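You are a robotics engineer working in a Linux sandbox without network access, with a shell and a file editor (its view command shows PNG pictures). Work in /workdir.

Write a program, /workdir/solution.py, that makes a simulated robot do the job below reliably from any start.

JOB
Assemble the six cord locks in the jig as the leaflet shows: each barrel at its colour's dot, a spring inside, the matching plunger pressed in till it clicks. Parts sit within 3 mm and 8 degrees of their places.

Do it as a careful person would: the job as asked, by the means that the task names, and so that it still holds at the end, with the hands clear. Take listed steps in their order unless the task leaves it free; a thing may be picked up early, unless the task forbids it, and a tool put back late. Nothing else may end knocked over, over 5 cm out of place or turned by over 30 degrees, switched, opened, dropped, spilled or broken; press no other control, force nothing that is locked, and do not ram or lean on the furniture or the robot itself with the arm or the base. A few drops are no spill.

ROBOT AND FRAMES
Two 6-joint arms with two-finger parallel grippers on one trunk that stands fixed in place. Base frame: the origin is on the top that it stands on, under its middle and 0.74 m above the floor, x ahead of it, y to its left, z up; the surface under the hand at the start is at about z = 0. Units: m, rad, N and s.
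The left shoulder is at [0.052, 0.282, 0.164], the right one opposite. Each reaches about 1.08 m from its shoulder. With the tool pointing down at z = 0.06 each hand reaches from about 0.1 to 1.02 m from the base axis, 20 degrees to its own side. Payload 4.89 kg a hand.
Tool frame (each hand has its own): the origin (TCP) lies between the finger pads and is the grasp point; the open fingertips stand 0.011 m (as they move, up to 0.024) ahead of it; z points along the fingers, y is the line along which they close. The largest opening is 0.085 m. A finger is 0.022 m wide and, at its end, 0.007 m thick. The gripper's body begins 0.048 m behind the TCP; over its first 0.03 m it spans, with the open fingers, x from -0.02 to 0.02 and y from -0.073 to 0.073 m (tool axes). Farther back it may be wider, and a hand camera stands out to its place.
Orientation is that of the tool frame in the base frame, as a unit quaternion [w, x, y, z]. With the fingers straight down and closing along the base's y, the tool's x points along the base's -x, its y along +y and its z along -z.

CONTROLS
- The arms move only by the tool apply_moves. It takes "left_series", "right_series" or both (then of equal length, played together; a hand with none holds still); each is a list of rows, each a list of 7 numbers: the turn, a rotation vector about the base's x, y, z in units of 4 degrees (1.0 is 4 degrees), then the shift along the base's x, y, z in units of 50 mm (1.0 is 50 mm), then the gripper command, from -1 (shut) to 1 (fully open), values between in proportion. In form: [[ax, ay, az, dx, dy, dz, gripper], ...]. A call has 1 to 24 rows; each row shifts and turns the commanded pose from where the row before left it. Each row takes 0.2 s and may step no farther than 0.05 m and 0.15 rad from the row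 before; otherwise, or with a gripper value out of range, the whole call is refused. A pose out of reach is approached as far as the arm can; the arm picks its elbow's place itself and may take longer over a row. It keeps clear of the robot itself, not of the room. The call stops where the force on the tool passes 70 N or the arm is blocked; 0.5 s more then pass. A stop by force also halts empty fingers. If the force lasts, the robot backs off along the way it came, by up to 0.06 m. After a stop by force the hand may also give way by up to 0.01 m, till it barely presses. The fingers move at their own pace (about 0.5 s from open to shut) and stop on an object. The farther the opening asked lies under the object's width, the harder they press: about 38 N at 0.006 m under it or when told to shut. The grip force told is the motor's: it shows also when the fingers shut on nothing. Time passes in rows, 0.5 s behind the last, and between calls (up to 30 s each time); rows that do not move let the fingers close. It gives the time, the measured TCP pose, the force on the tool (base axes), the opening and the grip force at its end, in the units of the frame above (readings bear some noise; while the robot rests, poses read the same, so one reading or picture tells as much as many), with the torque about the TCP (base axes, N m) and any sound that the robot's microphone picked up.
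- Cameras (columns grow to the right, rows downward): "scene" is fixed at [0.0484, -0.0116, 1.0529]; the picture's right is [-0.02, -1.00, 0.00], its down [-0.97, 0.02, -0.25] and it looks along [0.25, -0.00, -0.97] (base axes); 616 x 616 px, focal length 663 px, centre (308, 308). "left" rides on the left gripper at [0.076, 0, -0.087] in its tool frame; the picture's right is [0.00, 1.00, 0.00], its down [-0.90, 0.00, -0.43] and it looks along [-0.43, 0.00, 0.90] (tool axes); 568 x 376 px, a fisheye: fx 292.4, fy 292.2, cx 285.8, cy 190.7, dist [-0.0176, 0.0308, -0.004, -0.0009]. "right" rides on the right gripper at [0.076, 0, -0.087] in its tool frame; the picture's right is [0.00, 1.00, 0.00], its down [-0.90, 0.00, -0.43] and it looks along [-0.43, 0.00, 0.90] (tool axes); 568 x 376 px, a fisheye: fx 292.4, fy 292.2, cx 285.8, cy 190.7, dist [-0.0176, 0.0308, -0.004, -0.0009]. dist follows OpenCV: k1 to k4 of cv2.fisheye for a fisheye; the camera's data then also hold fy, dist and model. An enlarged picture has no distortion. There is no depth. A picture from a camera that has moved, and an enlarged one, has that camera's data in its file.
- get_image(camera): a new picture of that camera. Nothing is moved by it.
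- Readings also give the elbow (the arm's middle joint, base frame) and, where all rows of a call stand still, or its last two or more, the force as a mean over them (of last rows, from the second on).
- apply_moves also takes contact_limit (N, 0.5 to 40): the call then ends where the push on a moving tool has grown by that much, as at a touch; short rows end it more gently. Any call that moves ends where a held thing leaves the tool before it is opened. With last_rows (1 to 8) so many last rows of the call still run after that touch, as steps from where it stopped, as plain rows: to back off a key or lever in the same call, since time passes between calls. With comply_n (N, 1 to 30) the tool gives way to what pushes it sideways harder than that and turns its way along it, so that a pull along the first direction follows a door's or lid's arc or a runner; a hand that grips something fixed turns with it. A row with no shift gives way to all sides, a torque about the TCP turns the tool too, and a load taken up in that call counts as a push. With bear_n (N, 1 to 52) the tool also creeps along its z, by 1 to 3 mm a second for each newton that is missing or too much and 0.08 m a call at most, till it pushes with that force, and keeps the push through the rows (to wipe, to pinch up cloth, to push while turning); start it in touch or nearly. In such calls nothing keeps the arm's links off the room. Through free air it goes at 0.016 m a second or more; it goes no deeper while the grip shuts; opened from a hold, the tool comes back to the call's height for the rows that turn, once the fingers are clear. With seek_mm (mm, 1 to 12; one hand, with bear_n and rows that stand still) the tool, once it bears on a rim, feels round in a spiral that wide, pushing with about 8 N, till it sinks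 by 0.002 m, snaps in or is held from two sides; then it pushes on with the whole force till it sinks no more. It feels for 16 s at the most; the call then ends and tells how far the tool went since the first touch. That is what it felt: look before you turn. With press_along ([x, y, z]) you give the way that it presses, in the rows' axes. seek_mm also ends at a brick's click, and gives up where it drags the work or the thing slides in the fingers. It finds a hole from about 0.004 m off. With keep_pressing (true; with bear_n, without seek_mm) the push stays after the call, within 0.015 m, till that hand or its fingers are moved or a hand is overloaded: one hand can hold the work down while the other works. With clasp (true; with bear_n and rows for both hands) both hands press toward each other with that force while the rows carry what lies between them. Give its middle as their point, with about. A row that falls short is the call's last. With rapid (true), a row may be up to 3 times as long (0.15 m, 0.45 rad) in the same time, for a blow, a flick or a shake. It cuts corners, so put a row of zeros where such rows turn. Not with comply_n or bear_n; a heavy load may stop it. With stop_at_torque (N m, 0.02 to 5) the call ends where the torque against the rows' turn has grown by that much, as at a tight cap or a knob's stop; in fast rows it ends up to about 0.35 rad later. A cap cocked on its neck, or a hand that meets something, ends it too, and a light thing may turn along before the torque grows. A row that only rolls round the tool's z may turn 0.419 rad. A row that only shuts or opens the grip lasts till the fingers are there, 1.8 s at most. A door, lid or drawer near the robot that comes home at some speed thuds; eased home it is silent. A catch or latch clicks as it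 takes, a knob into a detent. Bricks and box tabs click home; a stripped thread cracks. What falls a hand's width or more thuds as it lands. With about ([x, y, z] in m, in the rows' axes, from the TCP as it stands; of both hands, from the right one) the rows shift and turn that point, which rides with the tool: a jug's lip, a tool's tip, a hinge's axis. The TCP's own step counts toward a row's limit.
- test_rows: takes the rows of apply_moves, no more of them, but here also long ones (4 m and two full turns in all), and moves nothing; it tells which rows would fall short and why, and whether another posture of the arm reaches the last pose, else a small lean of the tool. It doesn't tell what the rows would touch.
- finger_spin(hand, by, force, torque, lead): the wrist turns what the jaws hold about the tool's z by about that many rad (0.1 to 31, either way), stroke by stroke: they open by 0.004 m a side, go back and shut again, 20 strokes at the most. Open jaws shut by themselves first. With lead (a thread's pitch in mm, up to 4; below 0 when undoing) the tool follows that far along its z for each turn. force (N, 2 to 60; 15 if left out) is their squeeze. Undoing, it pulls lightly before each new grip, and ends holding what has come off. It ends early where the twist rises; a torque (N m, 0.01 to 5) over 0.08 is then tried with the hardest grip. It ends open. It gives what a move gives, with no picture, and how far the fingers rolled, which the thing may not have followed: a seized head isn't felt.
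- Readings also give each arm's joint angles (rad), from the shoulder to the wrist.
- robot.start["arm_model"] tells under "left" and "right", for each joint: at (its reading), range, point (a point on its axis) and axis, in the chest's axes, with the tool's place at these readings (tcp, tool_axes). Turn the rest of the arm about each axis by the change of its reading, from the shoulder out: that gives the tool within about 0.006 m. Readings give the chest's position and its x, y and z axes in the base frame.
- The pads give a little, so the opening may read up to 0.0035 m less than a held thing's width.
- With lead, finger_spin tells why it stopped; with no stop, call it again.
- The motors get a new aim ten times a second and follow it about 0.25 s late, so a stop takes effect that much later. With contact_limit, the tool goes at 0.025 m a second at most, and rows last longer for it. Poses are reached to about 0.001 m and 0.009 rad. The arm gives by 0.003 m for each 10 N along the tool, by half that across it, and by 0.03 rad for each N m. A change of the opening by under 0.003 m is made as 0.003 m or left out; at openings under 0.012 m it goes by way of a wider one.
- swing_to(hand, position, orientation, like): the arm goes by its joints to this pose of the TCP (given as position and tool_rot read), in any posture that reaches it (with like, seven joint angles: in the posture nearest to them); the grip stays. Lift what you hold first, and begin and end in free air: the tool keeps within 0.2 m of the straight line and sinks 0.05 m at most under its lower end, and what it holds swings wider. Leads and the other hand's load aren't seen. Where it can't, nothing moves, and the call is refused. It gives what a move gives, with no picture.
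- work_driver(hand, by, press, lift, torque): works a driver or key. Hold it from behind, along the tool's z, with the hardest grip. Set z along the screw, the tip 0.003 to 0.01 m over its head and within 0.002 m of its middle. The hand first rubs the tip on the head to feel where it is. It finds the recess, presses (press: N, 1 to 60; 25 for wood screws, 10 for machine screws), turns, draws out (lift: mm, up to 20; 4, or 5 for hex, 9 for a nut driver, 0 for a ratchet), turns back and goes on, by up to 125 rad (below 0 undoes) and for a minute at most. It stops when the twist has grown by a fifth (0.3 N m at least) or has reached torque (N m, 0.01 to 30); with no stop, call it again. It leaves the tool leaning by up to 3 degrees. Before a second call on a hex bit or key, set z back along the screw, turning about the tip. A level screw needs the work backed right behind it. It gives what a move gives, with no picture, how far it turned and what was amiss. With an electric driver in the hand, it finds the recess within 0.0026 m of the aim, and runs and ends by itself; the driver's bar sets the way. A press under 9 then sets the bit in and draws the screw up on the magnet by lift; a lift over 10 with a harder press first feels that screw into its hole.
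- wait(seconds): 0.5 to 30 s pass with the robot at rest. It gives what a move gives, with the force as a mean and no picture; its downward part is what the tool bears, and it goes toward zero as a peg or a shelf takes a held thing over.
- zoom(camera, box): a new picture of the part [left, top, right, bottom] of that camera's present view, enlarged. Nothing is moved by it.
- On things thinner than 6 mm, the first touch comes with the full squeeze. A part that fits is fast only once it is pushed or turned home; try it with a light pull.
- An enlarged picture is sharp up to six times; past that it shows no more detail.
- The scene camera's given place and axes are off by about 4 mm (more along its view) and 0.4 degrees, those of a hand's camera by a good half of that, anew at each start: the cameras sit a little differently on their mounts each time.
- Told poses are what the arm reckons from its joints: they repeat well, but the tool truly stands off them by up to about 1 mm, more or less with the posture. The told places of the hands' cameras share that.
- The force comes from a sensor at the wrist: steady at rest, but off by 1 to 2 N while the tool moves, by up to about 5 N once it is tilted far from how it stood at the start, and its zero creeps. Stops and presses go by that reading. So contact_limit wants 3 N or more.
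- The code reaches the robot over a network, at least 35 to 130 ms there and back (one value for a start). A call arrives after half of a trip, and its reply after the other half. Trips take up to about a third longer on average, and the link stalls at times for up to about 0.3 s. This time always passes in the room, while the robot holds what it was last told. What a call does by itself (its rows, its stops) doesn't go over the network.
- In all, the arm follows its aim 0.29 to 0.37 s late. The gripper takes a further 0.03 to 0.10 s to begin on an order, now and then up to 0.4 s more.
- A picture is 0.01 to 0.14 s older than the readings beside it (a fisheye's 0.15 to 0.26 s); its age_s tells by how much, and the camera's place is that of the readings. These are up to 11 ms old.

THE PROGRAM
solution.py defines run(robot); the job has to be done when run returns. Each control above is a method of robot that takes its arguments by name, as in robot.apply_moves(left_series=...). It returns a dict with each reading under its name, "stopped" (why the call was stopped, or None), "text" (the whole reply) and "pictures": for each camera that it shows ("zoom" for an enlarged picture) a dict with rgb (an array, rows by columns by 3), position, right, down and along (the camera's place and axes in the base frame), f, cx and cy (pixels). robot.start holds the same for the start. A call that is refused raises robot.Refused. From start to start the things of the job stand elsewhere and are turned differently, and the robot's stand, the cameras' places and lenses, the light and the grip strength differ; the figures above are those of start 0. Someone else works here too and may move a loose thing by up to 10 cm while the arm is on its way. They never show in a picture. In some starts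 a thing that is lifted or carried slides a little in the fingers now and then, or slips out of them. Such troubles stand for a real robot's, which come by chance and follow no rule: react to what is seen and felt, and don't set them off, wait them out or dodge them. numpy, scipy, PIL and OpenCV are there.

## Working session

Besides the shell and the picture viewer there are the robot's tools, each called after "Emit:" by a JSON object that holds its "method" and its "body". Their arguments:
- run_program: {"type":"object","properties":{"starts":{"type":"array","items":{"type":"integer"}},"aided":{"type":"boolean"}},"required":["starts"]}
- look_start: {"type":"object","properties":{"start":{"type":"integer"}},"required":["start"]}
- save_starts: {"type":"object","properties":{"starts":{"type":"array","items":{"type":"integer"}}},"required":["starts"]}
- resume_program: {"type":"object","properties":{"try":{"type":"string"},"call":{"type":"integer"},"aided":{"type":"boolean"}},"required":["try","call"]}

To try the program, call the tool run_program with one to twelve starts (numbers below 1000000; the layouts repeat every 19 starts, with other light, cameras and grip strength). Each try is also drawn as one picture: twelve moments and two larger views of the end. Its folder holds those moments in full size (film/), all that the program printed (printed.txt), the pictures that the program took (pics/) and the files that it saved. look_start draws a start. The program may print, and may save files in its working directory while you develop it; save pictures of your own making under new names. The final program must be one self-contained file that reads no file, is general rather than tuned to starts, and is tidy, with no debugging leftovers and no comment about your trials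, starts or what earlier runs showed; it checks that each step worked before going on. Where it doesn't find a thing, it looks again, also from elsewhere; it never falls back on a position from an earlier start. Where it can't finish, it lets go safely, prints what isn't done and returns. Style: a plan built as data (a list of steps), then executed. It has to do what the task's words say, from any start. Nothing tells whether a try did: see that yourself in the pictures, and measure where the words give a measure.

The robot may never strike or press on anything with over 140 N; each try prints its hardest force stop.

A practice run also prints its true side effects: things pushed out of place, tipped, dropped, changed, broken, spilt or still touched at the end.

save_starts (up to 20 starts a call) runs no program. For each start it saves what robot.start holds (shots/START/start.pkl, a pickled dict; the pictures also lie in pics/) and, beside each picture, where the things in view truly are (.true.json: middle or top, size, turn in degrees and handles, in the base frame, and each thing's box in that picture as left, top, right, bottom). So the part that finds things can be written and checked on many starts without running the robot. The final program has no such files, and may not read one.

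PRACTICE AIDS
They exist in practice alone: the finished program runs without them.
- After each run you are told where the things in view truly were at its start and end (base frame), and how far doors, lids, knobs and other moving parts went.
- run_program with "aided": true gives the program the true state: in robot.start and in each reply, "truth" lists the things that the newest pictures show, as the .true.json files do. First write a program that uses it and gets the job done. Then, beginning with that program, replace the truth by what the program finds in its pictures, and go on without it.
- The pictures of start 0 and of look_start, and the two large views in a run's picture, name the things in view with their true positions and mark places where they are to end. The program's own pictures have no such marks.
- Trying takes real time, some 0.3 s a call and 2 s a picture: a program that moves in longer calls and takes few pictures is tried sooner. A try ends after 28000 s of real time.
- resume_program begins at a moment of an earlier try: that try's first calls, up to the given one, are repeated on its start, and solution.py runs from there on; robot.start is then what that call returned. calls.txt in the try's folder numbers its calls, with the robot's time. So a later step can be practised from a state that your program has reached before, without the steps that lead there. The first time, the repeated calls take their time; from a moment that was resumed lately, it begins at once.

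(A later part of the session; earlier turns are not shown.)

```bash
cd /workdir && cat src/h_close.py src/i_plan.py
```

```text
# ---------------------------------------------------------------- close looks

def around(point, half):
    return Box(pose(point), np.full(3, half)).corners()


def evidence_for(table, part, view):
    """The score for a part in a view, and the mask of what could hide it or be taken for it."""
    score, hidden = table.evidence(view, part.colour)
    toward = unit(view.eye - part.place)
    others = [solid for other in table.parts if other is not part and
              (other.colour == part.colour or (other.place - part.place) @ toward > 0) for solid in other.solids()]
    walls = [box.corners() for box in (*table.racks.values(), *table.jig_boxes()[:1], *table.tray_boxes()[1:], *table.rings())
             if 2 * box.half[2] > part.floor + MM and box.distance(part.place + toward * [MM, MM, 0]) < box.distance(part.place)]
    return score, hidden | view.mask(others, int(2 * MM * view.scale(part.place))) | view.mask(walls)


def overlap(part, views, evidence):
    """How well the part's outline and the patches in the views cover each other, from 0 to 1."""
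    both = either = 0
    for view, (score, hidden) in zip(views, evidence):
        inside, patch = view.mask(part.solids()) > 0, score > 0.3
        near = view.mask([around(view.focus, 0.014)]) > hidden
        both += np.sum(inside & patch & near)
        either += np.sum((inside | patch) & near)
    return both / max(either, 1)


def crossing(eyes, points):
    """Where the lines from the eyes through the points come closest to each other."""
    across = [np.eye(3) - np.outer(ray, ray) for ray in unit(np.subtract(points, eyes))]
    return np.linalg.solve(sum(across), sum(matrix @ eye for matrix, eye in zip(across, eyes)))


def identify(table, part, views):
    """What lies near the part's place and how, from two views.  Its quality tells how well that fits."""
    evidence = [evidence_for(table, part, view) for view in views]
    found = []
    for kind in [SPRING] if part.kind is SPRING else [BARREL, PLUNGER]:
        for way in table.guesses(views[0], views[0].project(part.place), kind, part.colour):
            way = [replace(guess, pose=pose((*part.place[:2], guess.place[2]), guess.pose[:3, :3])) for guess in way]
            matches = [match(view, *seen, way, 0.012) for view, seen in zip(views, evidence)]
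            place = crossing([view.eye for view in views], [guess.place for guess in matches])
            for guess in matches:
                for resting, start in ((True, (*place[:2], guess.place[2])), (False, place)):
                    guess = replace(guess, pose=pose(start, guess.pose[:3, :3]))
                    found.append((overlap(guess, views, evidence), resting, guess))
    results = []
    for _, resting, guess in sorted(found, key=lambda entry: -entry[0])[:8]:
        if resting:
            roll = 0.1 if abs(guess.pose[2, 2]) < 0.9 else 0
            freedom, axes = [3 * MM, 3 * MM, 0.2 * MM, roll, 0, 0.3], turn(Z * heading(guess.pose[:3, 2] + 1e-9 * X))
        else:
            freedom, axes = [3 * MM] * 3 + [0.2] * 3, None
        T, _ = fit(guess.pose, [guess.sight(view, *seen) for view, seen in zip(views, evidence)], freedom, axes, reach=3 * MM)
        guess = replace(guess, pose=T, sure=True)
        results.append(replace(guess, quality=overlap(guess, views, evidence) - (0 if resting else 0.1 if guess.kind is SPRING else 0.025)))
    return max(results, key=lambda guess: guess.quality, default=replace(part, quality=0.0))


def refit(table, part, view):
    """The part as a view from just above it shows it.  Its quality tells whether it is still there."""
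    score, hidden = evidence_for(table, part, view)
    if np.mean(hidden[view.mask(part.solids()) > 0]) > 0.8:
        return replace(part, quality=1.0)
    turns = (0,) if part.kind is SPRING and part.upright else (0, 8, -8, 16, -16)
    guesses = [replace(part, pose=pose(part.place, turn(Z * angle * DEG) @ part.pose[:3, :3])) for angle in turns]
    guess = match(view, score, hidden, guesses, 7 * MM)
    freedom = [2 * MM, 2 * MM, 0.1 * MM, 0, 0, 0.15 * (len(turns) > 1)]
    guess = replace(guess, pose=fit(guess.pose, [guess.sight(view, score, hidden)], freedom, reach=2.5 * MM)[0])
    whole = view.mask(guess.solids())
    inside = whole > hidden
    return replace(guess, quality=float(np.sum(score[inside] > 0.3) / max(inside.sum(), 0.2 * whole.sum(), 1)))


def in_fingers(table, part, held, view):
    """Where a held part sits in the tool frame, and the share of its outline that shows this.  It may have slid down."""
    guess = replace(part, pose=view.tool @ held, floor=0.0)
    hidden = behind_fingers(view)
    if part.kind is SPRING:
        score = wire(view, np.ones_like(hidden))
    else:
        score = stuff(view, part.colour)
        hidden |= view.mask(table.lookalikes(part.colour), int(1.5 * MM * view.scale(view.focus)))
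    T, share = fit(guess.pose, [guess.sight(view, score, hidden)], [0.8 * MM, 0.3 * MM, 1.5 * MM, 0, 0.02, 0.05],
                   turn(Z * split_yaw(view.tool[:3, :3])[0]), reach=5 * MM)
    return inverse(view.tool) @ T, share


def seat_in_view(table, seat, view, load):
    """How the seat has to be shifted to agree with a view from just above it, past the load's solids."""
    near = [other for other in table.seats if abs(other.index - seat.index) <= 1]
    grow = int(1.5 * MM * view.scale(view.focus))
    hidden = behind_fingers(view) | view.mask(load, grow)
    standing = {other: view.mask([solid for part in table.seated(other) for solid in part.solids()], grow) for other in near}
    covered = hidden | np.max(list(standing.values()), 0) | view.mask([ring.corners() for ring in table.rings()])
    sights = [other.dot(view, covered) for other in near]
    if BARREL in seat.holds:
        barrel = table.seated(seat)[0]
        hidden = hidden | np.max([standing[other] for other in near if other is not seat], 0)
        hidden |= view.mask([carry(table.jig, sight.solids[0]) for sight in sights], grow) & ~view.mask(barrel.solids())
        hidden |= view.mask([carry(barrel.pose, oval(23, 18, -5, -1))], grow) & ~view.mask([carry(barrel.pose, oval(24, 19, 5, 16))])
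        sights.append(Sight(view, [carry(inverse(table.jig), solid) for solid in barrel.solids()], stuff(view, seat.colour), hidden))
    T, share = fit(table.jig, sights, [1.5 * MM, 1.5 * MM, 0.3 * MM, 0, 0, 0.003], reach=4 * MM)
    home = inverse(table.jig) @ seat.frame(table.jig, BARREL)
    return ((T @ home)[:3, 3] - (table.jig @ home)[:3, 3]) * [1, 1, 0] * (share > 0.4), share


def is_hollow(view, barrel):
    """Whether the barrel's top end is the open one: a closed end is evenly shaded."""
    face = np.vstack([oval(17.5 * share, 12.5 * share, 13.4) for share in (0.25, 0.5, 0.75, 1)])
    shade = view.sample(smooth(view.rgb.astype(np.float32), 1.0), view.project(carry(barrel.pose, face))).max(-1)
    dim, bright = np.percentile(shade, (10, 90))
    DEBUG(f'hollow {dim:.0f} {bright:.0f}')
    return dim < 0.72 * bright


def top_face(table, seat, kind, view):
    """A seated part in a view from straight above: its pose, whether that fits its seat, and whether its paint shows at all."""
    part = Part(kind, seat.colour, seat.frame(table.jig, kind), kind.seated + kind.half[2] - 2 * MM)
    paint = np.ptp(smooth(view.rgb.astype(np.float32), 0.8), axis=-1) * (stuff(view, seat.colour) > 0.2)
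    rim = view.sample(paint, view.project(carry(part.pose, oval(17, 12, kind.half[2] / MM))))
    sight = part.sight(view, np.clip(paint / max(np.median(rim), 5), 0, 1))
    T, share = fit(part.pose, [sight], [2 * MM, 2 * MM, 0, 0, 0, 0.2], reach=3 * MM)
    skew = rotvec(T[:3, :3] @ part.pose[:3, :3].T)[2]
    DEBUG(f'top {kind.name} share {share:.2f} off {apart(T[:3, 3], part.place) * 1000:.1f} {skew / DEG:.1f}')
    return T, share > 0.7 and apart(T[:3, 3], part.place) < 4 * MM and abs(skew) < 25 * DEG, np.mean(rim > 5) > 0.2


def seat_content(table, seat, view):
    """What a view from straight above shows in a seat: its kinds of parts (None if they are amiss), and the poses seen."""
    barrel, in_place, shows = top_face(table, seat, BARREL, view)
    if not shows:
        return (), {}
    rgb = smooth(view.rgb.astype(np.float32), 1.0)
    circle = oval(2, 2, 0, power=2)

    def shade(points):
        return view.sample(rgb, view.project(carry(barrel, points)))

    rim, middle = np.median(shade(oval(18.4, 13.4, 13.4)), 0), np.median(shade(oval(5, 5, 13.4, power=2)), 0)
    centres = np.array(list(product(np.arange(-4, 4.1, 0.4), np.arange(-2, 2.1, 0.4), [4.5]))) * MM
    inner, on, outer = (shade(centres[:, None] + radius * circle)[..., np.argmin(rim)] for radius in (2.3, 3.5, 4.3))
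    coil = np.max(np.median(on - (inner + outer) / 2, 1))
    DEBUG(f'content {seat.index} {seat.colour} holds {len(seat.holds)} dark {middle.max() / rim.max():.2f} ring {coil / rim.max():.2f} rim {rim.max():.0f}')
    if middle.max() > 0.7 * rim.max():
        plunger, in_place, _ = top_face(table, seat, PLUNGER, view)
        return (KINDS, {PLUNGER: plunger}) if in_place and SPRING in seat.holds else (None, {})
    return (KINDS[:2 if coil > 0.05 * rim.max() else 1], {BARREL: barrel}) if in_place else (None, {})


# ---------------------------------------------------------------- planning routes and grasps

HOVER, DRAG, DOUBT = 0.035, 0.025, 0.002
LEANS = np.array([0, 10, 20, 30, 35, 40, 45, 50, 55, 60]) * DEG
PAD_SPOTS = np.array(list(product([0, 2.5, -2.5, 5, -5, 7, -7, 8.5, -8.5], [0], [-2.5, -3.2, -4, -5.5, -7.5]))) * MM
PAD_FACE = Box(pose((0, 0, -PAD_LENGTH / 2)), np.array([PAD_HALF, 1, PAD_LENGTH / 2]), PAD_CORNER)


def crowding(room, least, ample):
    """The cost of having only this much room: none if it is ample, endless under the least."""
    return np.inf if room < least else 3 * (max(0.0, ample - room) / (ample - least)) ** 2


def hand_cost(name, busy, place):
    """The busy hand is preferred, but not for the far side of the table."""
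    return 0.3 * (name != busy) + 2.5 * max(0, -SIDE[name] * place[1])


class Room:
    """The free space of one arm while the other is parked."""

    def __init__(self, table, name, but=None):
        self.name, self.barred = name, table.barred[name]
        boxes = table.obstacles(but)
        self.things = Crowd(boxes)
        self.widened = Crowd([replace(box, half=box.half + DOUBT * (1 - box.frame[2, :3] ** 2)) for box in boxes])
        parked = park_pose(OTHER[name])
        self.other = arm_posture(OTHER[name], parked)[1] + [(parked[:3, 3] + 0.06 * Z, parked[:3, 3] + 0.1 * Z, 0.11)]
        self.fixed = Crowd(MAST + table.bounds())

    def for_fingers(self, T, gap, load=None):
        """The gap between the things on the table and the hand with its load."""
        balls = hand_balls(round(gap, 3))
        return self.things.clearance(carry_balls(T, balls if load is None else np.vstack([balls, load])), 0.01)

    def for_arm(self, T, gap):
        """The room that the arm has to spare, toward the robot, its surroundings and its joints' ends."""
        posture = arm_posture(self.name, T)
        if posture is None or joint_margin(posture[0]) < 0.02:
            return -1.0
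        joints, links = posture
        hand, arm = carry_balls(T, hand_balls(round(gap, 3))), link_balls(links[3:])
        return min(0.1 * joint_margin(joints),
                   *(0.05 * (np.linalg.norm(joints - barred) - 0.3) for barred in self.barred),
                   link_gap(hand, links[:3] + self.other) - 0.04,
                   link_gap(hand, links[3:5]) - 0.02,
                   link_gap(link_balls(links[6:]), links[:3]) - 0.035,
                   link_gap(arm, self.other) - 0.02,
                   self.fixed.clearance(np.vstack([hand, arm])) - 0.003,
                   self.fixed.clearance(link_balls(links[3:4]), 0.06) - 0.03,
                   self.things.clearance(arm, 0.05) - 0.02)

    def arm_cost(self, T, gap):
        """The cost of coming down to this pose."""
        cost = crowding(self.for_arm(T, gap), 0.002, 0.02)
        if cost == np.inf or self.for_arm(shifted(T, HOVER * Z), gap) < 0.002:
            return np.inf
        return cost + 0.05 * arm_posture(self.name, T)[0][5] ** 2

    def blindness(self, T, point):
        """The cost of what stands between the camera at this pose and the point."""
        ray = carry(T, CAMERA_MOUNT[:3, 3]) - point
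        sight = balls_along(point + 0.018 * unit(ray), point + 0.8 * ray, 0, 0.008)
        free = min(self.things.clearance(sight), self.fixed.clearance(sight) - 0.005,
                   link_gap(sight, self.other + arm_posture(self.name, T)[1][:5]))
        return 3 * np.clip(1 - free / 0.004, 0, 1)

    def route(self, start, end, gap, load=None):
        """Poses from start to end that keep clear of everything, low and direct if that can be; or None."""
        tightest, legs = np.clip(self.for_arm(start, gap), -0.02, 0), {}

        def passable(way, margin):
            if any(self.for_arm(T, gap) < tightest * (np.linalg.norm((T - start)[:3, 3]) < 0.15) for T in way[1:]):
                return False
            rolls = [posture[0][5] for posture in (arm_posture(self.name, T) for T in way) if posture]
            between = (T for a, b in zip(way, way[1:]) for T in line(a, b, stride=STRIDE if margin < 0.005 else 0.014))
            return np.all(abs(np.diff(rolls)) < 1) and all(self.for_fingers(T, gap, load) > margin for T in between)

        def leg(a, b, margin):
            key = a.tobytes(), b.tobytes()
            if key not in legs:
                ways = sorted((line(a, b, laps) for laps in (0, 1, -1)), key=len)
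                legs[key] = next((way + [b] for way in ways if passable([a] + way, margin)), None)
            return legs[key]

        def raised(T, level, backward=False):
            way = T[:3, 2] if backward else Z
            return shifted(T, max(0, level - T[2, 3]) * way / way[2])

        ys = (start[1, 3] + end[1, 3]) / 2, 0.6 * start[1, 3], 0.6 * end[1, 3], 0
        detours = [[], [start[:2, 3]], [end[:2, 3]], *([place] for place in product((0.26, 0.18, 0.34), ys))]
        for detour, level, *backward in product(detours, (0.085, 0.11, 0.15, 0.22, 0.32, 0.45), (False, True), (False, True)):
            stops = [start, raised(start, level, backward[0]),
                     *(pose((*place, level), T[:3, :3]) for place in detour for T in (start, end)),
                     raised(end, level, backward[1]), end]
            poses = []
            for k, (a, b) in enumerate(zip(stops, stops[1:])):
                more = [] if np.allclose(a, b) else leg(a, b, 0.002 if k in (0, len(stops) - 2) else 0.008)
                if more is None:
                    break
                poses += more
            else:
                return poses


def vantage(table, hand, point, slants, distances, yaw=None, suits=lambda toward: True):
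    """The name of a hand and a pose from which it sees the point, out of a direction that suits."""
    rooms = {name: Room(table, name) for name in SIDE}
    yaw = split_yaw(hand.aim[:3, :3])[0] if yaw is None else yaw
    options = []
    for name, (i, slant), (j, distance), k in product(SIDE, enumerate(slants), enumerate(distances), range(-3, 5)):
        T = viewpoint(point, yaw + k * np.pi / 4, slant, distance)
        if suits(unit(carry(T, CAMERA_MOUNT[:3, 3]) - point)):
            options.append((0.15 * i + 0.7 * j + 0.2 * abs(k) + hand_cost(name, hand.name, point), name, T))
    best = (np.inf, None, None)
    for cost, name, T in sorted(options, key=lambda option: option[0]):
        if cost >= best[0]:
            break
        room = rooms[name]
        cost += crowding(room.for_arm(T, hand.gap), 0.002, 0.015) + np.where(room.for_fingers(T, hand.gap) < 0.01, np.inf, 0)
        if cost < best[0]:
            best = min(best, (cost + room.blindness(T, point), name, T), key=lambda option: option[0])
    if best[1] is None:
        raise Trouble("no hand can get a look at it")
    return best[1:]


@dataclass
class Grasp:
    """A way to take a part, and the pose in which to let it go again."""
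    cost: float = np.inf
    hand: str = None
    tool: np.ndarray = None
    held: np.ndarray = None
    width: float = 0.0
    opening: float = 0.0
    goal: np.ndarray = None
    direct: bool = True


def lean_cost(axes, most_roll=0.25):
    """Leaning costs; a tool that lies too flat or on its side will not do."""
    lean = np.arccos(np.clip(-axes[2, 2], -1, 1))
    return (lean / (45 * DEG)) ** 2 if lean < 62 * DEG and abs(axes[2, 1]) < most_roll else np.inf


def stances(part):
    """The tool orientations from which the jaws can close on a part: cost, its pose once gripped, tool axes, width."""
    axis = part.pose[:3, 2]
    standing = abs(axis[2]) > 0.9
    count = 24 if standing and part.kind is SPRING else 4
    first = heading(part.pose[:3, 0] if standing else axis)
    for k, lean in product(range(count), np.r_[LEANS, -LEANS[1:]]):
        axes, own = tool_axes(first + 2 * np.pi * k / count, lean), part.pose
        endwise = abs(axes[:, 1] @ axis) > 0.7
        if endwise:
            axes = turn(cross(axes[:, 1], axis) * np.sign(axes[:, 1] @ axis)) @ axes
        else:
            # The pads roll the part till it lies square between them.  A spring has no top or side of its own.
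            up = -axis if part.kind is SPRING and axis @ axes[:, 2] > 0 else axis
            across = unit(cross(axes[:, 1], up))
            square = np.c_[across, cross(up, across), up]
            quarters = 0 if part.kind is SPRING else round(heading(own[:3, 0] @ square) / (np.pi / 2))
            own = pose(part.place, square @ turn(Z * quarters * np.pi / 2))
        width = np.ptp(np.vstack(part.kind.solids) @ own[:3, :3].T @ axes[:, 1])
        yield lean_cost(axes, 0.6) + 10 * width + endwise, own, axes, width


def pad_holds(kind, own, axes, width):
    """The tool poses that put the part's handle between the pads, with their costs, the firmest first."""
    handle = carry(own, np.outer(np.linspace(*kind.handle, 12), Z))
    middle = handle.mean(0)
    middle -= axes[:, 1] * ((middle - own[:3, 3]) @ axes[:, 1])
    covered = np.clip(-PAD_FACE.distance(((handle - middle) @ axes + PAD_SPOTS[:, None]).reshape(-1, 3)) / (3.5 * MM), 0, 1)
    covered = covered.reshape(len(PAD_SPOTS), -1).mean(1)
    costs = 4 * (1 - covered) ** 2 + 0.5 * (PAD_SPOTS[:, 0] / (8 * MM)) ** 2 - 20 * PAD_SPOTS[:, 2]
    return [(costs[k], pose(middle - axes @ (PAD_SPOTS[k] + tip(width) * Z), axes)) for k in np.argsort(costs) if covered[k] > 0.35]


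def free_spots(table, near, but=None):
    """Places on the bare table with room all round, the handiest first."""
    grid = np.array(list(product(np.arange(0.13, 0.5, 0.02), np.arange(-0.36, 0.37, 0.02), [0.012])))
    room = Crowd(table.obstacles(but)[1:] + MAST).distances(grid).min(0)
    hubs = np.min([np.linalg.norm(grid - arm_base(name), axis=1) for name in SIDE], 0)
    cost = 0.5 * np.linalg.norm(grid - near, axis=1) - 6 * np.minimum(room, 0.05) - np.minimum(hubs, 0.3)
    spots = []
    for k in np.argsort(cost):
        if room[k] > 0.03 and all(apart(grid[k], spot) > 0.07 for spot in spots):
            spots.append(grid[k] * [1, 1, 0])
    return spots


class Planner:
    """Finds the grasp that suits both where a part is and where it has to go."""

    def __init__(self, table, part, busy, failed):
        self.table, self.part, self.busy, self.failed = table, part, busy, failed
        self.rooms = {name: Room(table, name, part) for name in SIDE}
        self.fingers = self.rooms[busy].for_fingers

    def failures(self, axes, part):
        """How often a grasp like this has gone wrong."""
        return sum(apart(T[:3, 3], part.place) < 0.04 and np.linalg.norm(rotvec(axes @ T[:3, :3].T)) < 25 * DEG for T in self.failed)

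    def grasp(self, part, goals, drops):
        """The cheapest grasp that brings the part to one of the goals (cost, pose), or at most a drop above it."""
        options = []
        for cost, own, axes, width in stances(part):
            cost += 2 * self.failures(axes, part)
            ends = [(extra + lean_cost(goal[:3, :3] @ own[:3, :3].T @ axes) + 0.03 * (1 - axes[:, 1] @ goal[:3, :3] @ own[:3, :3].T @ axes[:, 1]), goal)
                    for extra, goal in goals]
            ends = [end for end in ends if end[0] < np.inf]
            if ends:
                options.append((cost + min(end[0] for end in ends), cost, own, axes, width, ends))
        best = Grasp()
        for bound, cost, own, axes, width, ends in sorted(options, key=lambda option: option[0]):
            if bound + 0.9 >= best.cost:
                break
            holds = pad_holds(part.kind, own, axes, width)
            arms = []
            for name, room in self.rooms.items():
                at_part = room.arm_cost(holds[0][1], width) + hand_cost(name, self.busy, part.place)
                if at_part + bound < best.cost:
                    at_part += room.blindness(shifted(holds[0][1], HOVER * Z), part.place) / 2
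                    arms += [(at_part + extra + room.arm_cost(shifted(goal, drops[0] * Z) @ inverse(own) @ holds[0][1], width), name, goal)
                             for extra, goal in ends]
            arm_cost, name, goal = min(arms, key=lambda arm: arm[0], default=(np.inf, None, None))
            for hold_cost, tool in holds:
                so_far = cost + arm_cost + hold_cost
                if so_far + 0.25 >= best.cost:
                    break
                taking, opening = self.taking(tool, width)
                if so_far + taking < best.cost:
                    held = inverse(tool) @ own
                    leaving, drop = min((crowding(self.fingers(shifted(goal, drop * Z) @ inverse(held), width), 0.7 * MM, 2 * MM) / 3
                                         + 200 * (drop - drops[0]), drop) for drop in drops)
                    end = shifted(goal, drop * Z)
                    if so_far + taking + leaving < best.cost and all(self.rooms[name].arm_cost(T, width) < np.inf for T in (tool, end @ inverse(held))):
                        best = Grasp(so_far + taking + leaving, name, tool, held, width, opening, end)
        return best

    def taking(self, tool, width):
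        """The cost of the tightness round the fingers at this pose, and the opening to come down with."""
        options, widened = [(np.inf, 0.0)], self.rooms[self.busy].widened
        for extra, spare in ((0, 12 * MM), (0.3, 8 * MM), (1, 5 * MM)):
            gaps = (width, width + spare)
            if min(options)[0] > extra and all(self.fingers(tool, gap) > 0.7 * MM for gap in gaps):
                beside = min(widened.clearance(carry_balls(shifted(tool, 2 * MM * Z), hand_balls(round(gap, 3))), 0.01) for gap in gaps)
                options.append((extra + crowding(beside, -1.5 * MM, 3 * MM), width + spare))
        return min(options)

    def to_seat(self, part, seat):
        home = seat.frame(self.table.jig, part.kind)
        quarters = range(4) if part.kind is SPRING else (0, 2)
        goals = [(0.8 * (k % 2), home @ pose(axes=turn(Z * k * np.pi / 2))) for k in quarters]
        return self.grasp(part, goals, part.kind.drops)

    def to_table(self, seat):
        """The grasp that lays the part down where, and so that, it is better to take."""
        kind, now = self.part.kind, self.part.pose[:3, :3]
        attitudes = [(0, now)] + [(1.5, axes) for axes in kind.rests[:2] if abs(axes[2, 2] - now[2, 2]) > 0.5]
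        fallback = Grasp()
        if self.grasp(self.part, [(0, shifted(self.part.pose, HOVER * Z))], (0,)).cost == np.inf:
            return fallback
        for spot in free_spots(self.table, self.part.place, self.part)[:8]:
            goals = []
            for (extra, axes), yaw in product(attitudes, np.arange(8) * np.pi / 4):
                axes = turn(Z * (yaw - heading(axes[:, 0] if abs(axes[2, 2]) > 0.9 else axes[:, 2]))) @ axes
                laid = replace(self.part, pose=pose(spot + Z * kind.height(axes), axes), floor=0.0)
                goals.append((extra + min(self.to_seat(laid, seat).cost, 20), laid.pose))
            best = replace(self.grasp(self.part, goals, (0,)), direct=False)
            fallback = min(fallback, best, key=lambda grasp: grasp.cost)
            if best.cost < 8:
                break
        return fallback

    def plan(self, seat):
        direct = self.to_seat(self.part, seat)
        if direct.cost < 4:
            return direct
        staged = self.to_table(seat)
        return direct if direct.cost < staged.cost + 1 else staged

    def way_out(self):
        """A rough pinch, from any side, that draws the part into the open."""
        part, best = self.part, Grasp()
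        crowd = Crowd(self.table.obstacles(part)[1:] + MAST)
        shares = np.array([[0.25], [0.5], [0.75], [1]])
        steps = sorted(turn(np.outer(np.arange(12), Z) * np.pi / 6) @ X * DRAG,
                       key=lambda step: np.exp(-crowd.distances(part.place + shares * step) / (8 * MM)).sum())
        for lean, yaw in product(np.array([0, 20, -20, 40, -40]) * DEG, np.arange(24) * np.pi / 12):
            axes = tool_axes(yaw, lean)
            across = (np.vstack(part.solids()) - part.place) @ axes[:, 1]
            middle, width = part.place + axes[:, 1] * (across.max() + across.min()) / 2, np.ptp(across)
            for x, depth in product((0, 4, -4, 7, -7, 9.5, -9.5), (3, 1, -1.5)):
                tool = pose(middle - axes @ [x * MM, 0, tip(width) - depth * MM], axes)
                cost = lean_cost(axes) + (x / 7) ** 2 + (3 - depth) ** 2 / 5 + 2 * self.failures(axes, part)
                taking, opening = self.taking(tool, width) if cost < best.cost else (np.inf, 0)
                for (rank, step), name in product(enumerate(steps[:4]), SIDE) if cost + taking < best.cost else ():
                    total = cost + taking + 0.3 * rank + hand_cost(name, self.busy, middle)
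                    way = [shifted(tool, share * step + MM * Z) for share in shares]
                    if total < best.cost and all(self.fingers(T, opening) > 0.7 * MM for T in way):
                        total += self.rooms[name].arm_cost(tool, opening) + self.rooms[name].arm_cost(way[-1], opening) / 2
                        held = inverse(tool) @ part.pose
                        best = min(best, Grasp(total, name, tool, held, width, opening, way[-1] @ held), key=lambda grasp: grasp.cost)
        return best
```

```bash
cd /workdir && cat src/j_work.py
```

```text
# ---------------------------------------------------------------- the hands at work

SQUEEZE = {BARREL: 4.5 * MM, SPRING: 3 * MM, PLUNGER: 6 * MM}
TOUCH, FEEL, PRESSES = 4, 8, (20, 35, 50)
MOST_SKEW = 3.5 * DEG


class Bench:
    """Both hands and what they know of the table.  One works while the other is parked."""

    def __init__(self, robot):
        readings = dict(robot.start)
        self.table = Table()
        self.hands = {name: Hand(robot, name, readings, self.table.note_snap) for name in SIDE}
        self.hand = self.hands["right"]
        self.load = self.grasp = None
        self.failed = []            # tool poses at which a grasp went wrong
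        self.empty = []             # places where a part seemed to be and was not
        self.given_up = Counter()   # parts that a whole search did not find
        self.count = Counter()

    # -- moving and looking

    def use(self, name):
        if name != self.hand.name:
            self.park()
            self.hand = self.hands[name]

    def park(self):
        self.travel(park_pose(self.hand.name))

    def travel(self, T):
        load = None
        if self.load:
            load = np.c_[carry(self.grasp.held, Box(pose(), self.load.kind.half).corners()), np.full(8, 2 * MM)]
        route = Room(self.table, self.hand.name).route(self.hand.aim, T, self.hand.gap, load)
        if route is None:
            raise Trouble("there is no free way for the arm")
        self.hand.follow(route)
        self.check_grip()
        if not self.hand.is_at(T):
            self.table.barred[self.hand.name].append(arm_posture(self.hand.name, T)[0])
            raise Trouble("the arm fell short")

    def lower(self, T):
        """Comes down gently to the pose, or till something is felt; returns how far above the pose that is."""
        self.hand.move(T, stride=3 * MM, contact_limit=TOUCH)
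        self.hand.rest()
        self.check_grip()
        return self.hand.pose[2, 3] - T[2, 3]

    def lift(self, height=HOVER):
        self.hand.move(shifted(self.hand.aim, height * Z))
        self.check_grip()

    def check_grip(self):
        hand = self.hand
        if self.load and (hand.read("finger_force") < 12 or abs(hand.gap - self.grasp.width) > 1.2 * MM): DEBUG(f'weak gap {hand.gap * 1000:.1f} asked {hand.asked * 1000:.1f} F {hand.read("finger_force")}')
        if self.load and hand.read("finger_force") < 4 and hand.gap < hand.asked + MM:
            self.load = None
            raise Trouble("it is not in the fingers")
        if self.load and abs(hand.gap - self.grasp.width) > 3 * MM:
            self.grasp.width = hand.gap
            raise Trouble("it has turned in the fingers")

    def look(self, points=None):
        view = self.hand.look(points)
        view.body = body_solids({name: hand.pose for name, hand in self.hands.items()})
        return view

    def look_at(self, points, slants, distances, **wishes):
        name, T = vantage(self.table, self.hand, np.mean(points, 0), np.array(slants) * DEG, distances, **wishes)
        self.use(name)
        self.travel(T)
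        return self.look(points)

    def vary(self, what, *choices):
        """The next of these choices, so that a repeated look is from elsewhere."""
        self.count[what] += 1
        return choices[(self.count[what] - 1) % len(choices)]

    # -- finding things

    def get_ready(self):
        """Parks the hands, finds where their cameras sit, and finds the leaflet that stands in their way."""
        inward, views = self.vary("park", 0, 0.3, -0.2), []
        for hand in self.hands.values():
            hand.grip(FULL_GAP)
            hand.move(shifted(hand.aim, max(0, 0.43 - hand.aim[2, 3]) * Z))
            hand.move(park_pose(hand.name, inward))
        for hand in self.hands.values():
            mount, share = measure_mount(hand.look(carry(hand.pose, [[0, 0.06, 0.012], [0, -0.06, 0.012]])))
            DEBUG(f'mount {(mount - CAMERA_MOUNT)[:3, 3] * 1000} {share:.2f}')
            if share > hand.mount_share:
                hand.mount, hand.mount_share = mount, share
            views.append(hand.look())
        for hand in self.hands.values():
            hand.move(park_pose(hand.name))
        if min(hand.mount_share for hand in self.hands.values()) < 0.6 and self.count["park"] < 3:
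            raise Trouble("the fingers do not show well")
        self.table.find_leaflet(views)

    def tile(self, x, y, half, **how):
        return self.look_at(np.array([[x + dx, y + dy, 0] for dx, dy in product((-half, half), repeat=2)]), **how)

    def survey(self):
        """Looks over the whole table and notes afresh what lies where."""
        table, views, aside = self.table, [], self.vary("survey", 0, 0.04, -0.04)
        for k, y in enumerate((-0.46, -0.23, 0.0, 0.21, 0.42)[::-SIDE[self.hand.name]]):
            for x, slant in ((0.15, -15), (0.43, 12))[::1 if k % 2 else -1]:
                with suppress(Trouble):
                    views.append(self.tile(x, y + aside, 0.15, slants=[slant, 0], distances=[0.47, 0.55], yaw=0))
        if table.jig is None:
            rough = table.find_jig(views)
            view = self.look_at(carry(rough, 1.15 * DOTS), [0, 12], [0.26, 0.33], yaw=heading(rough[:3, 0]))
            jig, share = fit(rough, [seat.dot(view, behind_fingers(view)) for seat in table.seats], [4 * MM, 4 * MM, 0, 0, 0, 0.03])
            DEBUG(f'jig {(jig - rough)[:3, 3] * 1000} {jig[:3, 3] * 1000} {heading(jig[:3, 0]) / DEG:.1f} {share:.2f}')
            if share < 0.6:
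                raise Trouble("the jig's dots do not show well")
            table.jig = jig
        table.find_racks(views)
        table.find_tray(views)
        table.parts = []
        for view in views:
            table.notice(view)
        DEBUG(f'survey {len(views)} views {len(table.parts)} parts racks {len(table.racks)} tray {table.tray is not None} lacking {[(k.name, c) for k, c in self.lacking()]}')

    def candidates(self):
        return [part for part in self.table.parts if sum(apart(part.place, place) < 0.01 for place in self.empty) < 2]

    def lacking(self):
        wanted = Counter((kind, seat.colour_of(kind)) for seat in self.table.seats
                         for kind in KINDS if kind not in seat.holds and not seat.cocked)
        return wanted - Counter((part.kind, part.colour) for part in self.candidates())

    def search(self):
        """Looks for the parts that are lacking: over the table, into the seats, then closely and from all sides."""
        near = self.hand.aim[:3, 3]
        self.survey()
        for seat in sorted(self.table.seats, key=lambda seat: apart(seat.frame(self.table.jig, BARREL)[:3, 3], near)):
            if (seat.due, seat.colour_of(seat.due)) in self.lacking():
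                self.note(seat, len(seat.holds))
        places = np.array(list(product(np.arange(0.06, 0.62, 0.17), np.arange(-0.6, 0.7, 0.17))))
        places = sorted(places[self.table.covers(np.c_[places, np.zeros(len(places))])], key=lambda place: apart(place, near))
        rounds = [(slant, place) for some in (places[:6], places[6:]) for slant in (5, 25, -25) for place in some]
        for slant, (x, y) in rounds:
            if not self.lacking() - self.given_up:
                return
            DEBUG(f'search {x:.2f} {y:.2f} for {[(k.name, c) for k, c in self.lacking()]}')
            with suppress(Trouble):
                self.table.notice(self.tile(x, y, 0.1, slants=[slant, 0], distances=[0.34, 0.45, 0.55], yaw=heading((x + 0.2, y)) * (slant > 5)))
        self.given_up = self.lacking()
        self.count["vain search"] += 1

    def inspect(self, part):
        """Looks at a part from two sides and notes how it lies."""
        how = dict(slants=[25, -25, 12, 35], distances=[0.21, 0.27, 0.35])
        first = self.look_at(around(part.place, 0.018), **how)
        second = self.look_at(around(part.place, 0.018), suits=lambda toward: toward @ unit(first.eye - part.place) < 0.77, **how)
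        found = identify(self.table, part, [first, second])
        DEBUG(f'inspect {part} -> {found} {found.place * 1000} axis {found.pose[:3, 2] * 10} x {found.pose[:3, 0] * 10} q {found.quality:.2f}')
        self.table.parts.remove(part)
        if found.quality < (0.4 if found.kind is SPRING else 0.6):
            self.empty.append(part.place)
            raise Trouble(f"the {part} is not where it seemed to be")
        self.table.parts.append(found)
        if found.kind is BARREL:
            self.find_open_end(found)
        return found

    def find_open_end(self, barrel):
        """Turns what is known of a barrel so that its top is its open end."""
        flip = pose(axes=turn(X * np.pi))
        for _ in range(2):
            end = barrel.pose[:3, 2]
            with suppress(Trouble):
                view = self.look_at(around(barrel.place + 0.013 * end, 0.014), [0, 12] if barrel.upright else [50, -50, 38, -38],
                                    [0.2, 0.27], yaw=heading(end), suits=lambda toward: toward @ end > 0.55)
                barrel.pose = barrel.pose if is_hollow(view, barrel) else barrel.pose @ flip
                return
            barrel.pose = barrel.pose @ flip

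    def mishaps(self, part):
        """How often something went wrong near this part."""
        return sum(apart(place, part.place) < 0.03 for place in self.empty + [T[:3, 3] for T in self.failed])

    def choose(self, seat):
        """The part to move for this seat, with its pose well known: one that lies in the way, else the surest that suits."""
        kind, home = seat.due, seat.frame(self.table.jig, BARREL)[:3, 3]
        for part in self.candidates():
            if apart(part.place, home) < 0.022:
                return self.inspect(part)

        while parts := [part for part in self.candidates() if part.colour == seat.colour_of(kind) and (part.kind is kind or not part.sure)]:
            part = min(parts, key=lambda part: (part.kind is not kind, self.mishaps(part), not part.sure, -part.quality))
            part = part if part.sure and not self.mishaps(part) else self.inspect(part)
            if part.kind is kind:
                return part
        if self.count["vain search"] < 2:
            self.given_up, self.empty = Counter(), []
        raise Trouble(f"no {seat.colour_of(kind)} {kind.name} is to be found")

    def look_into(self, seat, turned):
        points = around(seat.frame(self.table.jig, BARREL)[:3, 3] + 0.015 * Z, 0.013)
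        return self.look_at(points, [0], [0.18, 0.24, 0.32], yaw=split_yaw(self.hand.aim[:3, :3])[0] + turned)

    def note(self, seat, expected):
        """Looks into a seat and notes what it holds; returns whether that is the expected number of parts."""
        for turned in (0, np.pi / 2):
            kinds, poses = seat_content(self.table, seat, self.look_into(seat, turned))
            seat.cocked = kinds is None and seat.due is PLUNGER
            if kinds is not None and (len(kinds) >= expected or turned):
                seat.holds, seat.clicked = kinds, seat.clicked and PLUNGER in kinds
                seat.seen.update(poses)
                return len(kinds) == expected
        return False

    # -- handling parts

    def reach_for(self, part, grasp):
        """Brings the open fingers round the part, as a last look shows it; returns the part as seen and the pose aimed at."""
        self.failed.append(grasp.tool)
        self.use(grasp.hand)
        self.hand.grip(grasp.opening)
        up = unit(Z - grasp.tool[2, 1] * grasp.tool[:3, 1])
        self.travel(shifted(grasp.tool, HOVER * up))
        seen = refit(self.table, part, self.look(around(part.place, 0.018)))
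        DEBUG(f'refit {(seen.place - part.place) * 1000} {rotvec(seen.pose[:3, :3] @ part.pose[:3, :3].T)[2] / DEG:.0f} q {seen.quality:.2f}')
        self.table.parts.remove(part)
        if seen.quality < 0.6:
            self.empty.append(part.place)
            raise Trouble(f"the {part} is no longer there")
        tool = seen.pose @ inverse(part.pose) @ grasp.tool
        self.hand.move(shifted(tool, 0.6 * HOVER * up))
        short = self.lower(tool)
        if short > 1.5 * MM:
            self.table.parts.append(replace(seen, sure=False))
            raise Trouble(f"the fingers met something {short / MM:.0f} mm too early")
        return seen, tool

    def pick(self, part, grasp):
        seen, tool = self.reach_for(part, grasp)
        self.hand.grip(grasp.width - SQUEEZE[part.kind])
        self.hand.rest()
        off_aim = (inverse(self.hand.pose) @ tool)[:3, 3] * [1, 0, 1]
        self.load, self.grasp = seen, replace(grasp, held=shifted(grasp.held, off_aim))
        DEBUG(f'grip gap {self.hand.gap * 1000:.1f} of {grasp.width * 1000:.1f} F {self.hand.read("finger_force")} off {off_aim * 1000}')
        self.check_grip()
        self.lift()
        self.failed.pop()

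    def let_go(self):
        self.load = None
        self.hand.grip(self.grasp.width + 8 * MM)
        self.lift()

    def lay_down(self, goal):
        """Lays the load on the table in this pose."""
        tool = goal @ inverse(self.grasp.held)
        self.travel(shifted(tool, HOVER * Z))
        self.lower(shifted(tool, -0.5 * MM * Z))
        part = replace(self.load, pose=goal, floor=0.0, sure=False)
        self.let_go()
        self.table.parts.append(part)

    def line_up(self, seat):
        """Measures the load and the seat in one view; returns the tool pose that brings them together."""
        grasp = self.grasp
        self.travel(shifted(grasp.goal @ inverse(grasp.held), HOVER * Z))
        view = self.look(np.vstack([around((self.hand.pose @ grasp.held)[:3, 3], 0.016),
                                    around(grasp.goal[:3, 3] * [1, 1, 0] + 0.02 * Z, 0.024)]))
        held, share = in_fingers(self.table, self.load, grasp.held, view)
        DEBUG(f'held {(held - grasp.held)[:3, 3] * 1000} {rotvec(held[:3, :3] @ grasp.held[:3, :3].T) / DEG} share {share:.2f}')
        if share > 0.5:
            grasp.held = held
        shift, share = seat_in_view(self.table, seat, view, replace(self.load, pose=view.tool @ grasp.held, floor=0.0).solids())
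        DEBUG(f'seat {shift * 1000} share {share:.2f}')
        return shifted(grasp.goal, shift) @ inverse(grasp.held)

    def insert(self, seat):
        """Sets the load into the seat, feeling round for the mouth if it meets the rim."""
        kind = self.load.kind
        depth = kind.mouth - (self.grasp.goal[2, 3] - kind.half[2])
        for spiral in (4, 6, 8):
            tool = self.line_up(seat)
            self.hand.move(shifted(tool, (depth + 5 * MM) * Z))
            short = self.lower(tool)
            DEBUG(f'lower short {short * 1000:.1f} of {depth * 1000:.1f} at {(self.hand.pose - tool)[:3, 3] * 1000}')
            if short > 2 * MM and not seat.clicked:
                self.hand.bear(FEEL, 2, seek_mm=spiral)
                self.check_grip()
                short = self.hand.pose[2, 3] - tool[2, 3]
                DEBUG(f'sought at {(self.hand.pose - tool)[:3, 3] * 1000}')
            if short < depth / 2 or seat.clicked:
                return self.let_go()
            self.lift(HOVER - short)
        raise Trouble("it does not go in")

    def put_aside(self):
        """Lays the load on a free spot, held as it is."""
        room = Room(self.table, self.hand.name)
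        carried = self.hand.aim @ self.grasp.held
        for spot, yaw in product(free_spots(self.table, carried[:3, 3]), (0, 45, -45, 90, -90, 180)):
            axes = turn(Z * yaw * DEG) @ carried[:3, :3]
            goal = pose(spot + Z * self.load.kind.height(axes), axes)
            tool = goal @ inverse(self.grasp.held)
            if room.arm_cost(tool, self.hand.gap) < 2 and room.for_fingers(shifted(tool, 5 * MM * Z), self.hand.gap + 8 * MM) > 3 * MM:
                return self.lay_down(goal)

    def drag(self, part, pinch):
        """Draws a part that cannot be gripped well into the open, and looks where it has got to."""
        if pinch.cost == np.inf:
            raise Trouble(f"the {part} cannot be reached")
        step = pinch.goal[:3, 3] - part.place
        DEBUG(f'drag {part} {pinch.hand} c{pinch.cost:.1f} {DESC(pinch.tool)} by {step * 1000}')
        self.reach_for(part, pinch)
        self.hand.grip(2 * part.kind.half.min() - 3 * MM)
        self.hand.move(shifted(self.hand.aim, step), stride=3 * MM, contact_limit=FEEL)
        DEBUG(f'dragged {(self.hand.pose - pinch.tool)[:3, 3] * 1000} {self.hand.read("force")} gap {self.hand.gap}')
        self.hand.grip(pinch.opening)
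        self.lift()
        self.table.notice(self.tile(*(part.place + step / 2)[:2], 0.05, slants=[0, 15], distances=[0.25, 0.33]))

    def recover(self):
        """Leaves the hand empty and in free air."""
        with suppress(Trouble):
            if self.load:
                self.put_aside()
        with suppress(Trouble):
            if self.load:
                self.lower(shifted(self.hand.aim, -self.hand.aim[2, 3] * Z))
        self.load = None
        if self.hand.aim[2, 3] < 0.075:
            self.hand.grip(max(self.hand.asked, self.hand.gap + 8 * MM * (self.hand.read("finger_force") > 1)))
            self.lift(0.08 - self.hand.aim[2, 3])

    # -- the steps of the plan

    def fit_part(self, seat):
        """Brings the part that is due into the seat, or at least to where it is better to take."""
        kind = seat.due
        if self.lacking() - self.given_up:
            self.search()
        if seat.due is not kind:
            return
        if seat.cocked:
            return self.settle(seat)
        part = self.choose(seat)
        planner = Planner(self.table, part, self.hand.name, self.failed)
        grasp = planner.plan(seat) if (part.kind, part.colour) == (kind, seat.colour_of(kind)) else planner.to_table(seat)
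        if grasp.cost == np.inf and not self.mishaps(part):
            self.failed.append(part.pose)
            raise Trouble(f"the {part} cannot be gripped where it lies")
        if grasp.cost == np.inf:
            return self.drag(part, planner.way_out())
        DEBUG(f'{part} for {seat.index} at {part.place * 1000} {grasp.hand} c{grasp.cost:.1f} {DESC(grasp.tool)}>{DESC(grasp.goal @ inverse(grasp.held))} {"" if grasp.direct else "STAGE"}')
        self.pick(part, grasp)
        if not grasp.direct:
            return self.lay_down(grasp.goal)
        self.insert(seat)
        if not self.note(seat, len(seat.holds) + 1):
            raise Trouble("it does not sit in its seat")

    def stand_over(self, tips, yaws, gap):
        """Brings a hand above the pose that puts its fingertips here, at one of the yaws; returns that pose."""
        rooms = {name: Room(self.table, name) for name in SIDE}
        now = split_yaw(self.hand.aim[:3, :3])[0]

        def cost(name, yaw):
            tool = pose(tips + tip(gap) * Z, tool_axes(yaw))
            return rooms[name].arm_cost(tool, gap) + hand_cost(name, self.hand.name, tips) + 0.1 * abs(wrap(yaw - now)), name, tool

        _, name, tool = min((cost(*choice) for choice in product(SIDE, yaws)), key=lambda option: option[0])
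        self.use(name)
        self.hand.grip(gap)
        self.travel(shifted(tool, (0.07 - tips[2]) * Z))
        return tool

    def touch_plunger(self, seat):
        """Sets the shut fingertips on the plunger."""
        top = seat.frame(self.table.jig, PLUNGER)[:3, 3] + PLUNGER.half[2] * Z
        self.lower(shifted(self.stand_over(top, np.arange(4) * np.pi / 2, 0.0), -3 * MM * Z))

    def settle(self, seat):
        """Rights a cocked plunger with a light push or, if that has not helped, takes it out again."""
        home = seat.frame(self.table.jig, PLUNGER)
        DEBUG('settle')
        if self.vary(seat, True, False):
            self.touch_plunger(seat)
            self.hand.bear(FEEL, 8)
            self.lift()
        else:
            self.lower(self.stand_over(home[:3, 3], heading(home[:3, 0]) + np.array([0, np.pi]), 0.04))
            self.hand.grip(0.006)
            self.load = Part(PLUNGER, seat.colour, home)
            self.grasp = Grasp(held=inverse(self.hand.pose) @ home, width=self.hand.gap)
            self.lift()
            self.put_aside()
        self.note(seat, len(KINDS))

    def press(self, seat):
        """Presses the plunger, harder and harder, till it clicks."""
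        self.touch_plunger(seat)
        for force in PRESSES:
            if not seat.clicked:
                self.hand.bear(force, 8)
                DEBUG(f'press {seat.index} force {force} {self.hand.read("force")} z {(self.hand.pose[2, 3] - tip(0)) * 1000:.1f} {seat.clicked}')
        self.lift(0.025)
        if not seat.clicked:
            raise Trouble("it did not click")

    def straighten(self, seat, kind):
        """Turns a seated part that stands askew in its play."""
        seen, width = seat.seen[kind], 2 * kind.half[1]
        tips = seen[:3, 3] + (kind.handle[0] - MM) * Z
        tool = self.stand_over(tips, heading(seen[:3, 0]) + np.array([0, np.pi]), width + 8 * MM)
        if self.lower(tool) < 3 * MM:
            self.hand.grip(width - SQUEEZE[BARREL])
            self.hand.move(pose(tool[:3, 3], turn(Z * -seat.skew(self.table.jig, kind)) @ tool[:3, :3]))
            self.hand.grip(width + 8 * MM)
        self.lift()
        self.note(seat, len(seat.holds))

    def check(self, seat):
        seat.checked = self.note(seat, len(KINDS))
        if not seat.checked:
            raise Trouble("the lock does not show as it should")


# ---------------------------------------------------------------- the plan

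MOST_TRIES = 10


@dataclass
class Step:
    """Something to do, the test of whether it is done, and the step that has to be done before."""
    name: str
    action: Callable
    is_done: Callable
    after: object = None
    tries: int = 0

    def is_due(self):
        return self.tries < MOST_TRIES and not self.is_done() and (self.after is None or self.after.is_done())


def make_plan(bench):
    """The steps in the leaflet's order."""
    table = bench.table
    ready = Step("get ready", bench.get_ready, lambda: table.leaflet is not None)
    survey = Step("find the jig and the parts", bench.survey, lambda: table.jig is not None, ready)
    clear = Step("clear the hands", bench.park, lambda: bench.hand.is_at(park_pose(bench.hand.name)))

    def stages(seat):
        """The steps for one seat, stage by stage."""
        where = f"in seat {seat.index + 1}"

        def fitting(kind, after):
            return Step(f"set the {kind.name} {where}", partial(bench.fit_part, seat), lambda: kind in seat.holds, after)

        def straightening(kind, after):
            return Step(f"straighten the {kind.name} {where}", partial(bench.straighten, seat, kind),
                        lambda: kind in seat.seen and abs(seat.skew(table.jig, kind)) < MOST_SKEW, after)

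        barrel = fitting(BARREL, survey)
        spring = fitting(SPRING, barrel)
        plunger = fitting(PLUNGER, spring)
        press = Step(f"press the plunger {where}", partial(bench.press, seat), lambda: seat.clicked, plunger)
        check = Step(f"check the lock {where}", partial(bench.check, seat), lambda: seat.checked, press)
        return [barrel, straightening(BARREL, barrel)], [spring], [plunger, straightening(PLUNGER, plunger), press], [check]

    work = [step for stage in zip(*map(stages, table.seats)) for steps in stage for step in steps]
    return [ready, survey, *work, clear]


def run(robot):
    bench = Bench(robot)
    plan = make_plan(bench)
    while step := next(filter(Step.is_due, plan), None):
        step.tries += 1
        try:
            step.action()
        except (Trouble, robot.Refused) as trouble:
            print(f"{step.name}: {trouble}")
            bench.recover()
    undone = [step.name for step in plan if not step.is_done()]
    print("Not done: " + "; ".join(undone) if undone else "All six cord locks are assembled.")
```

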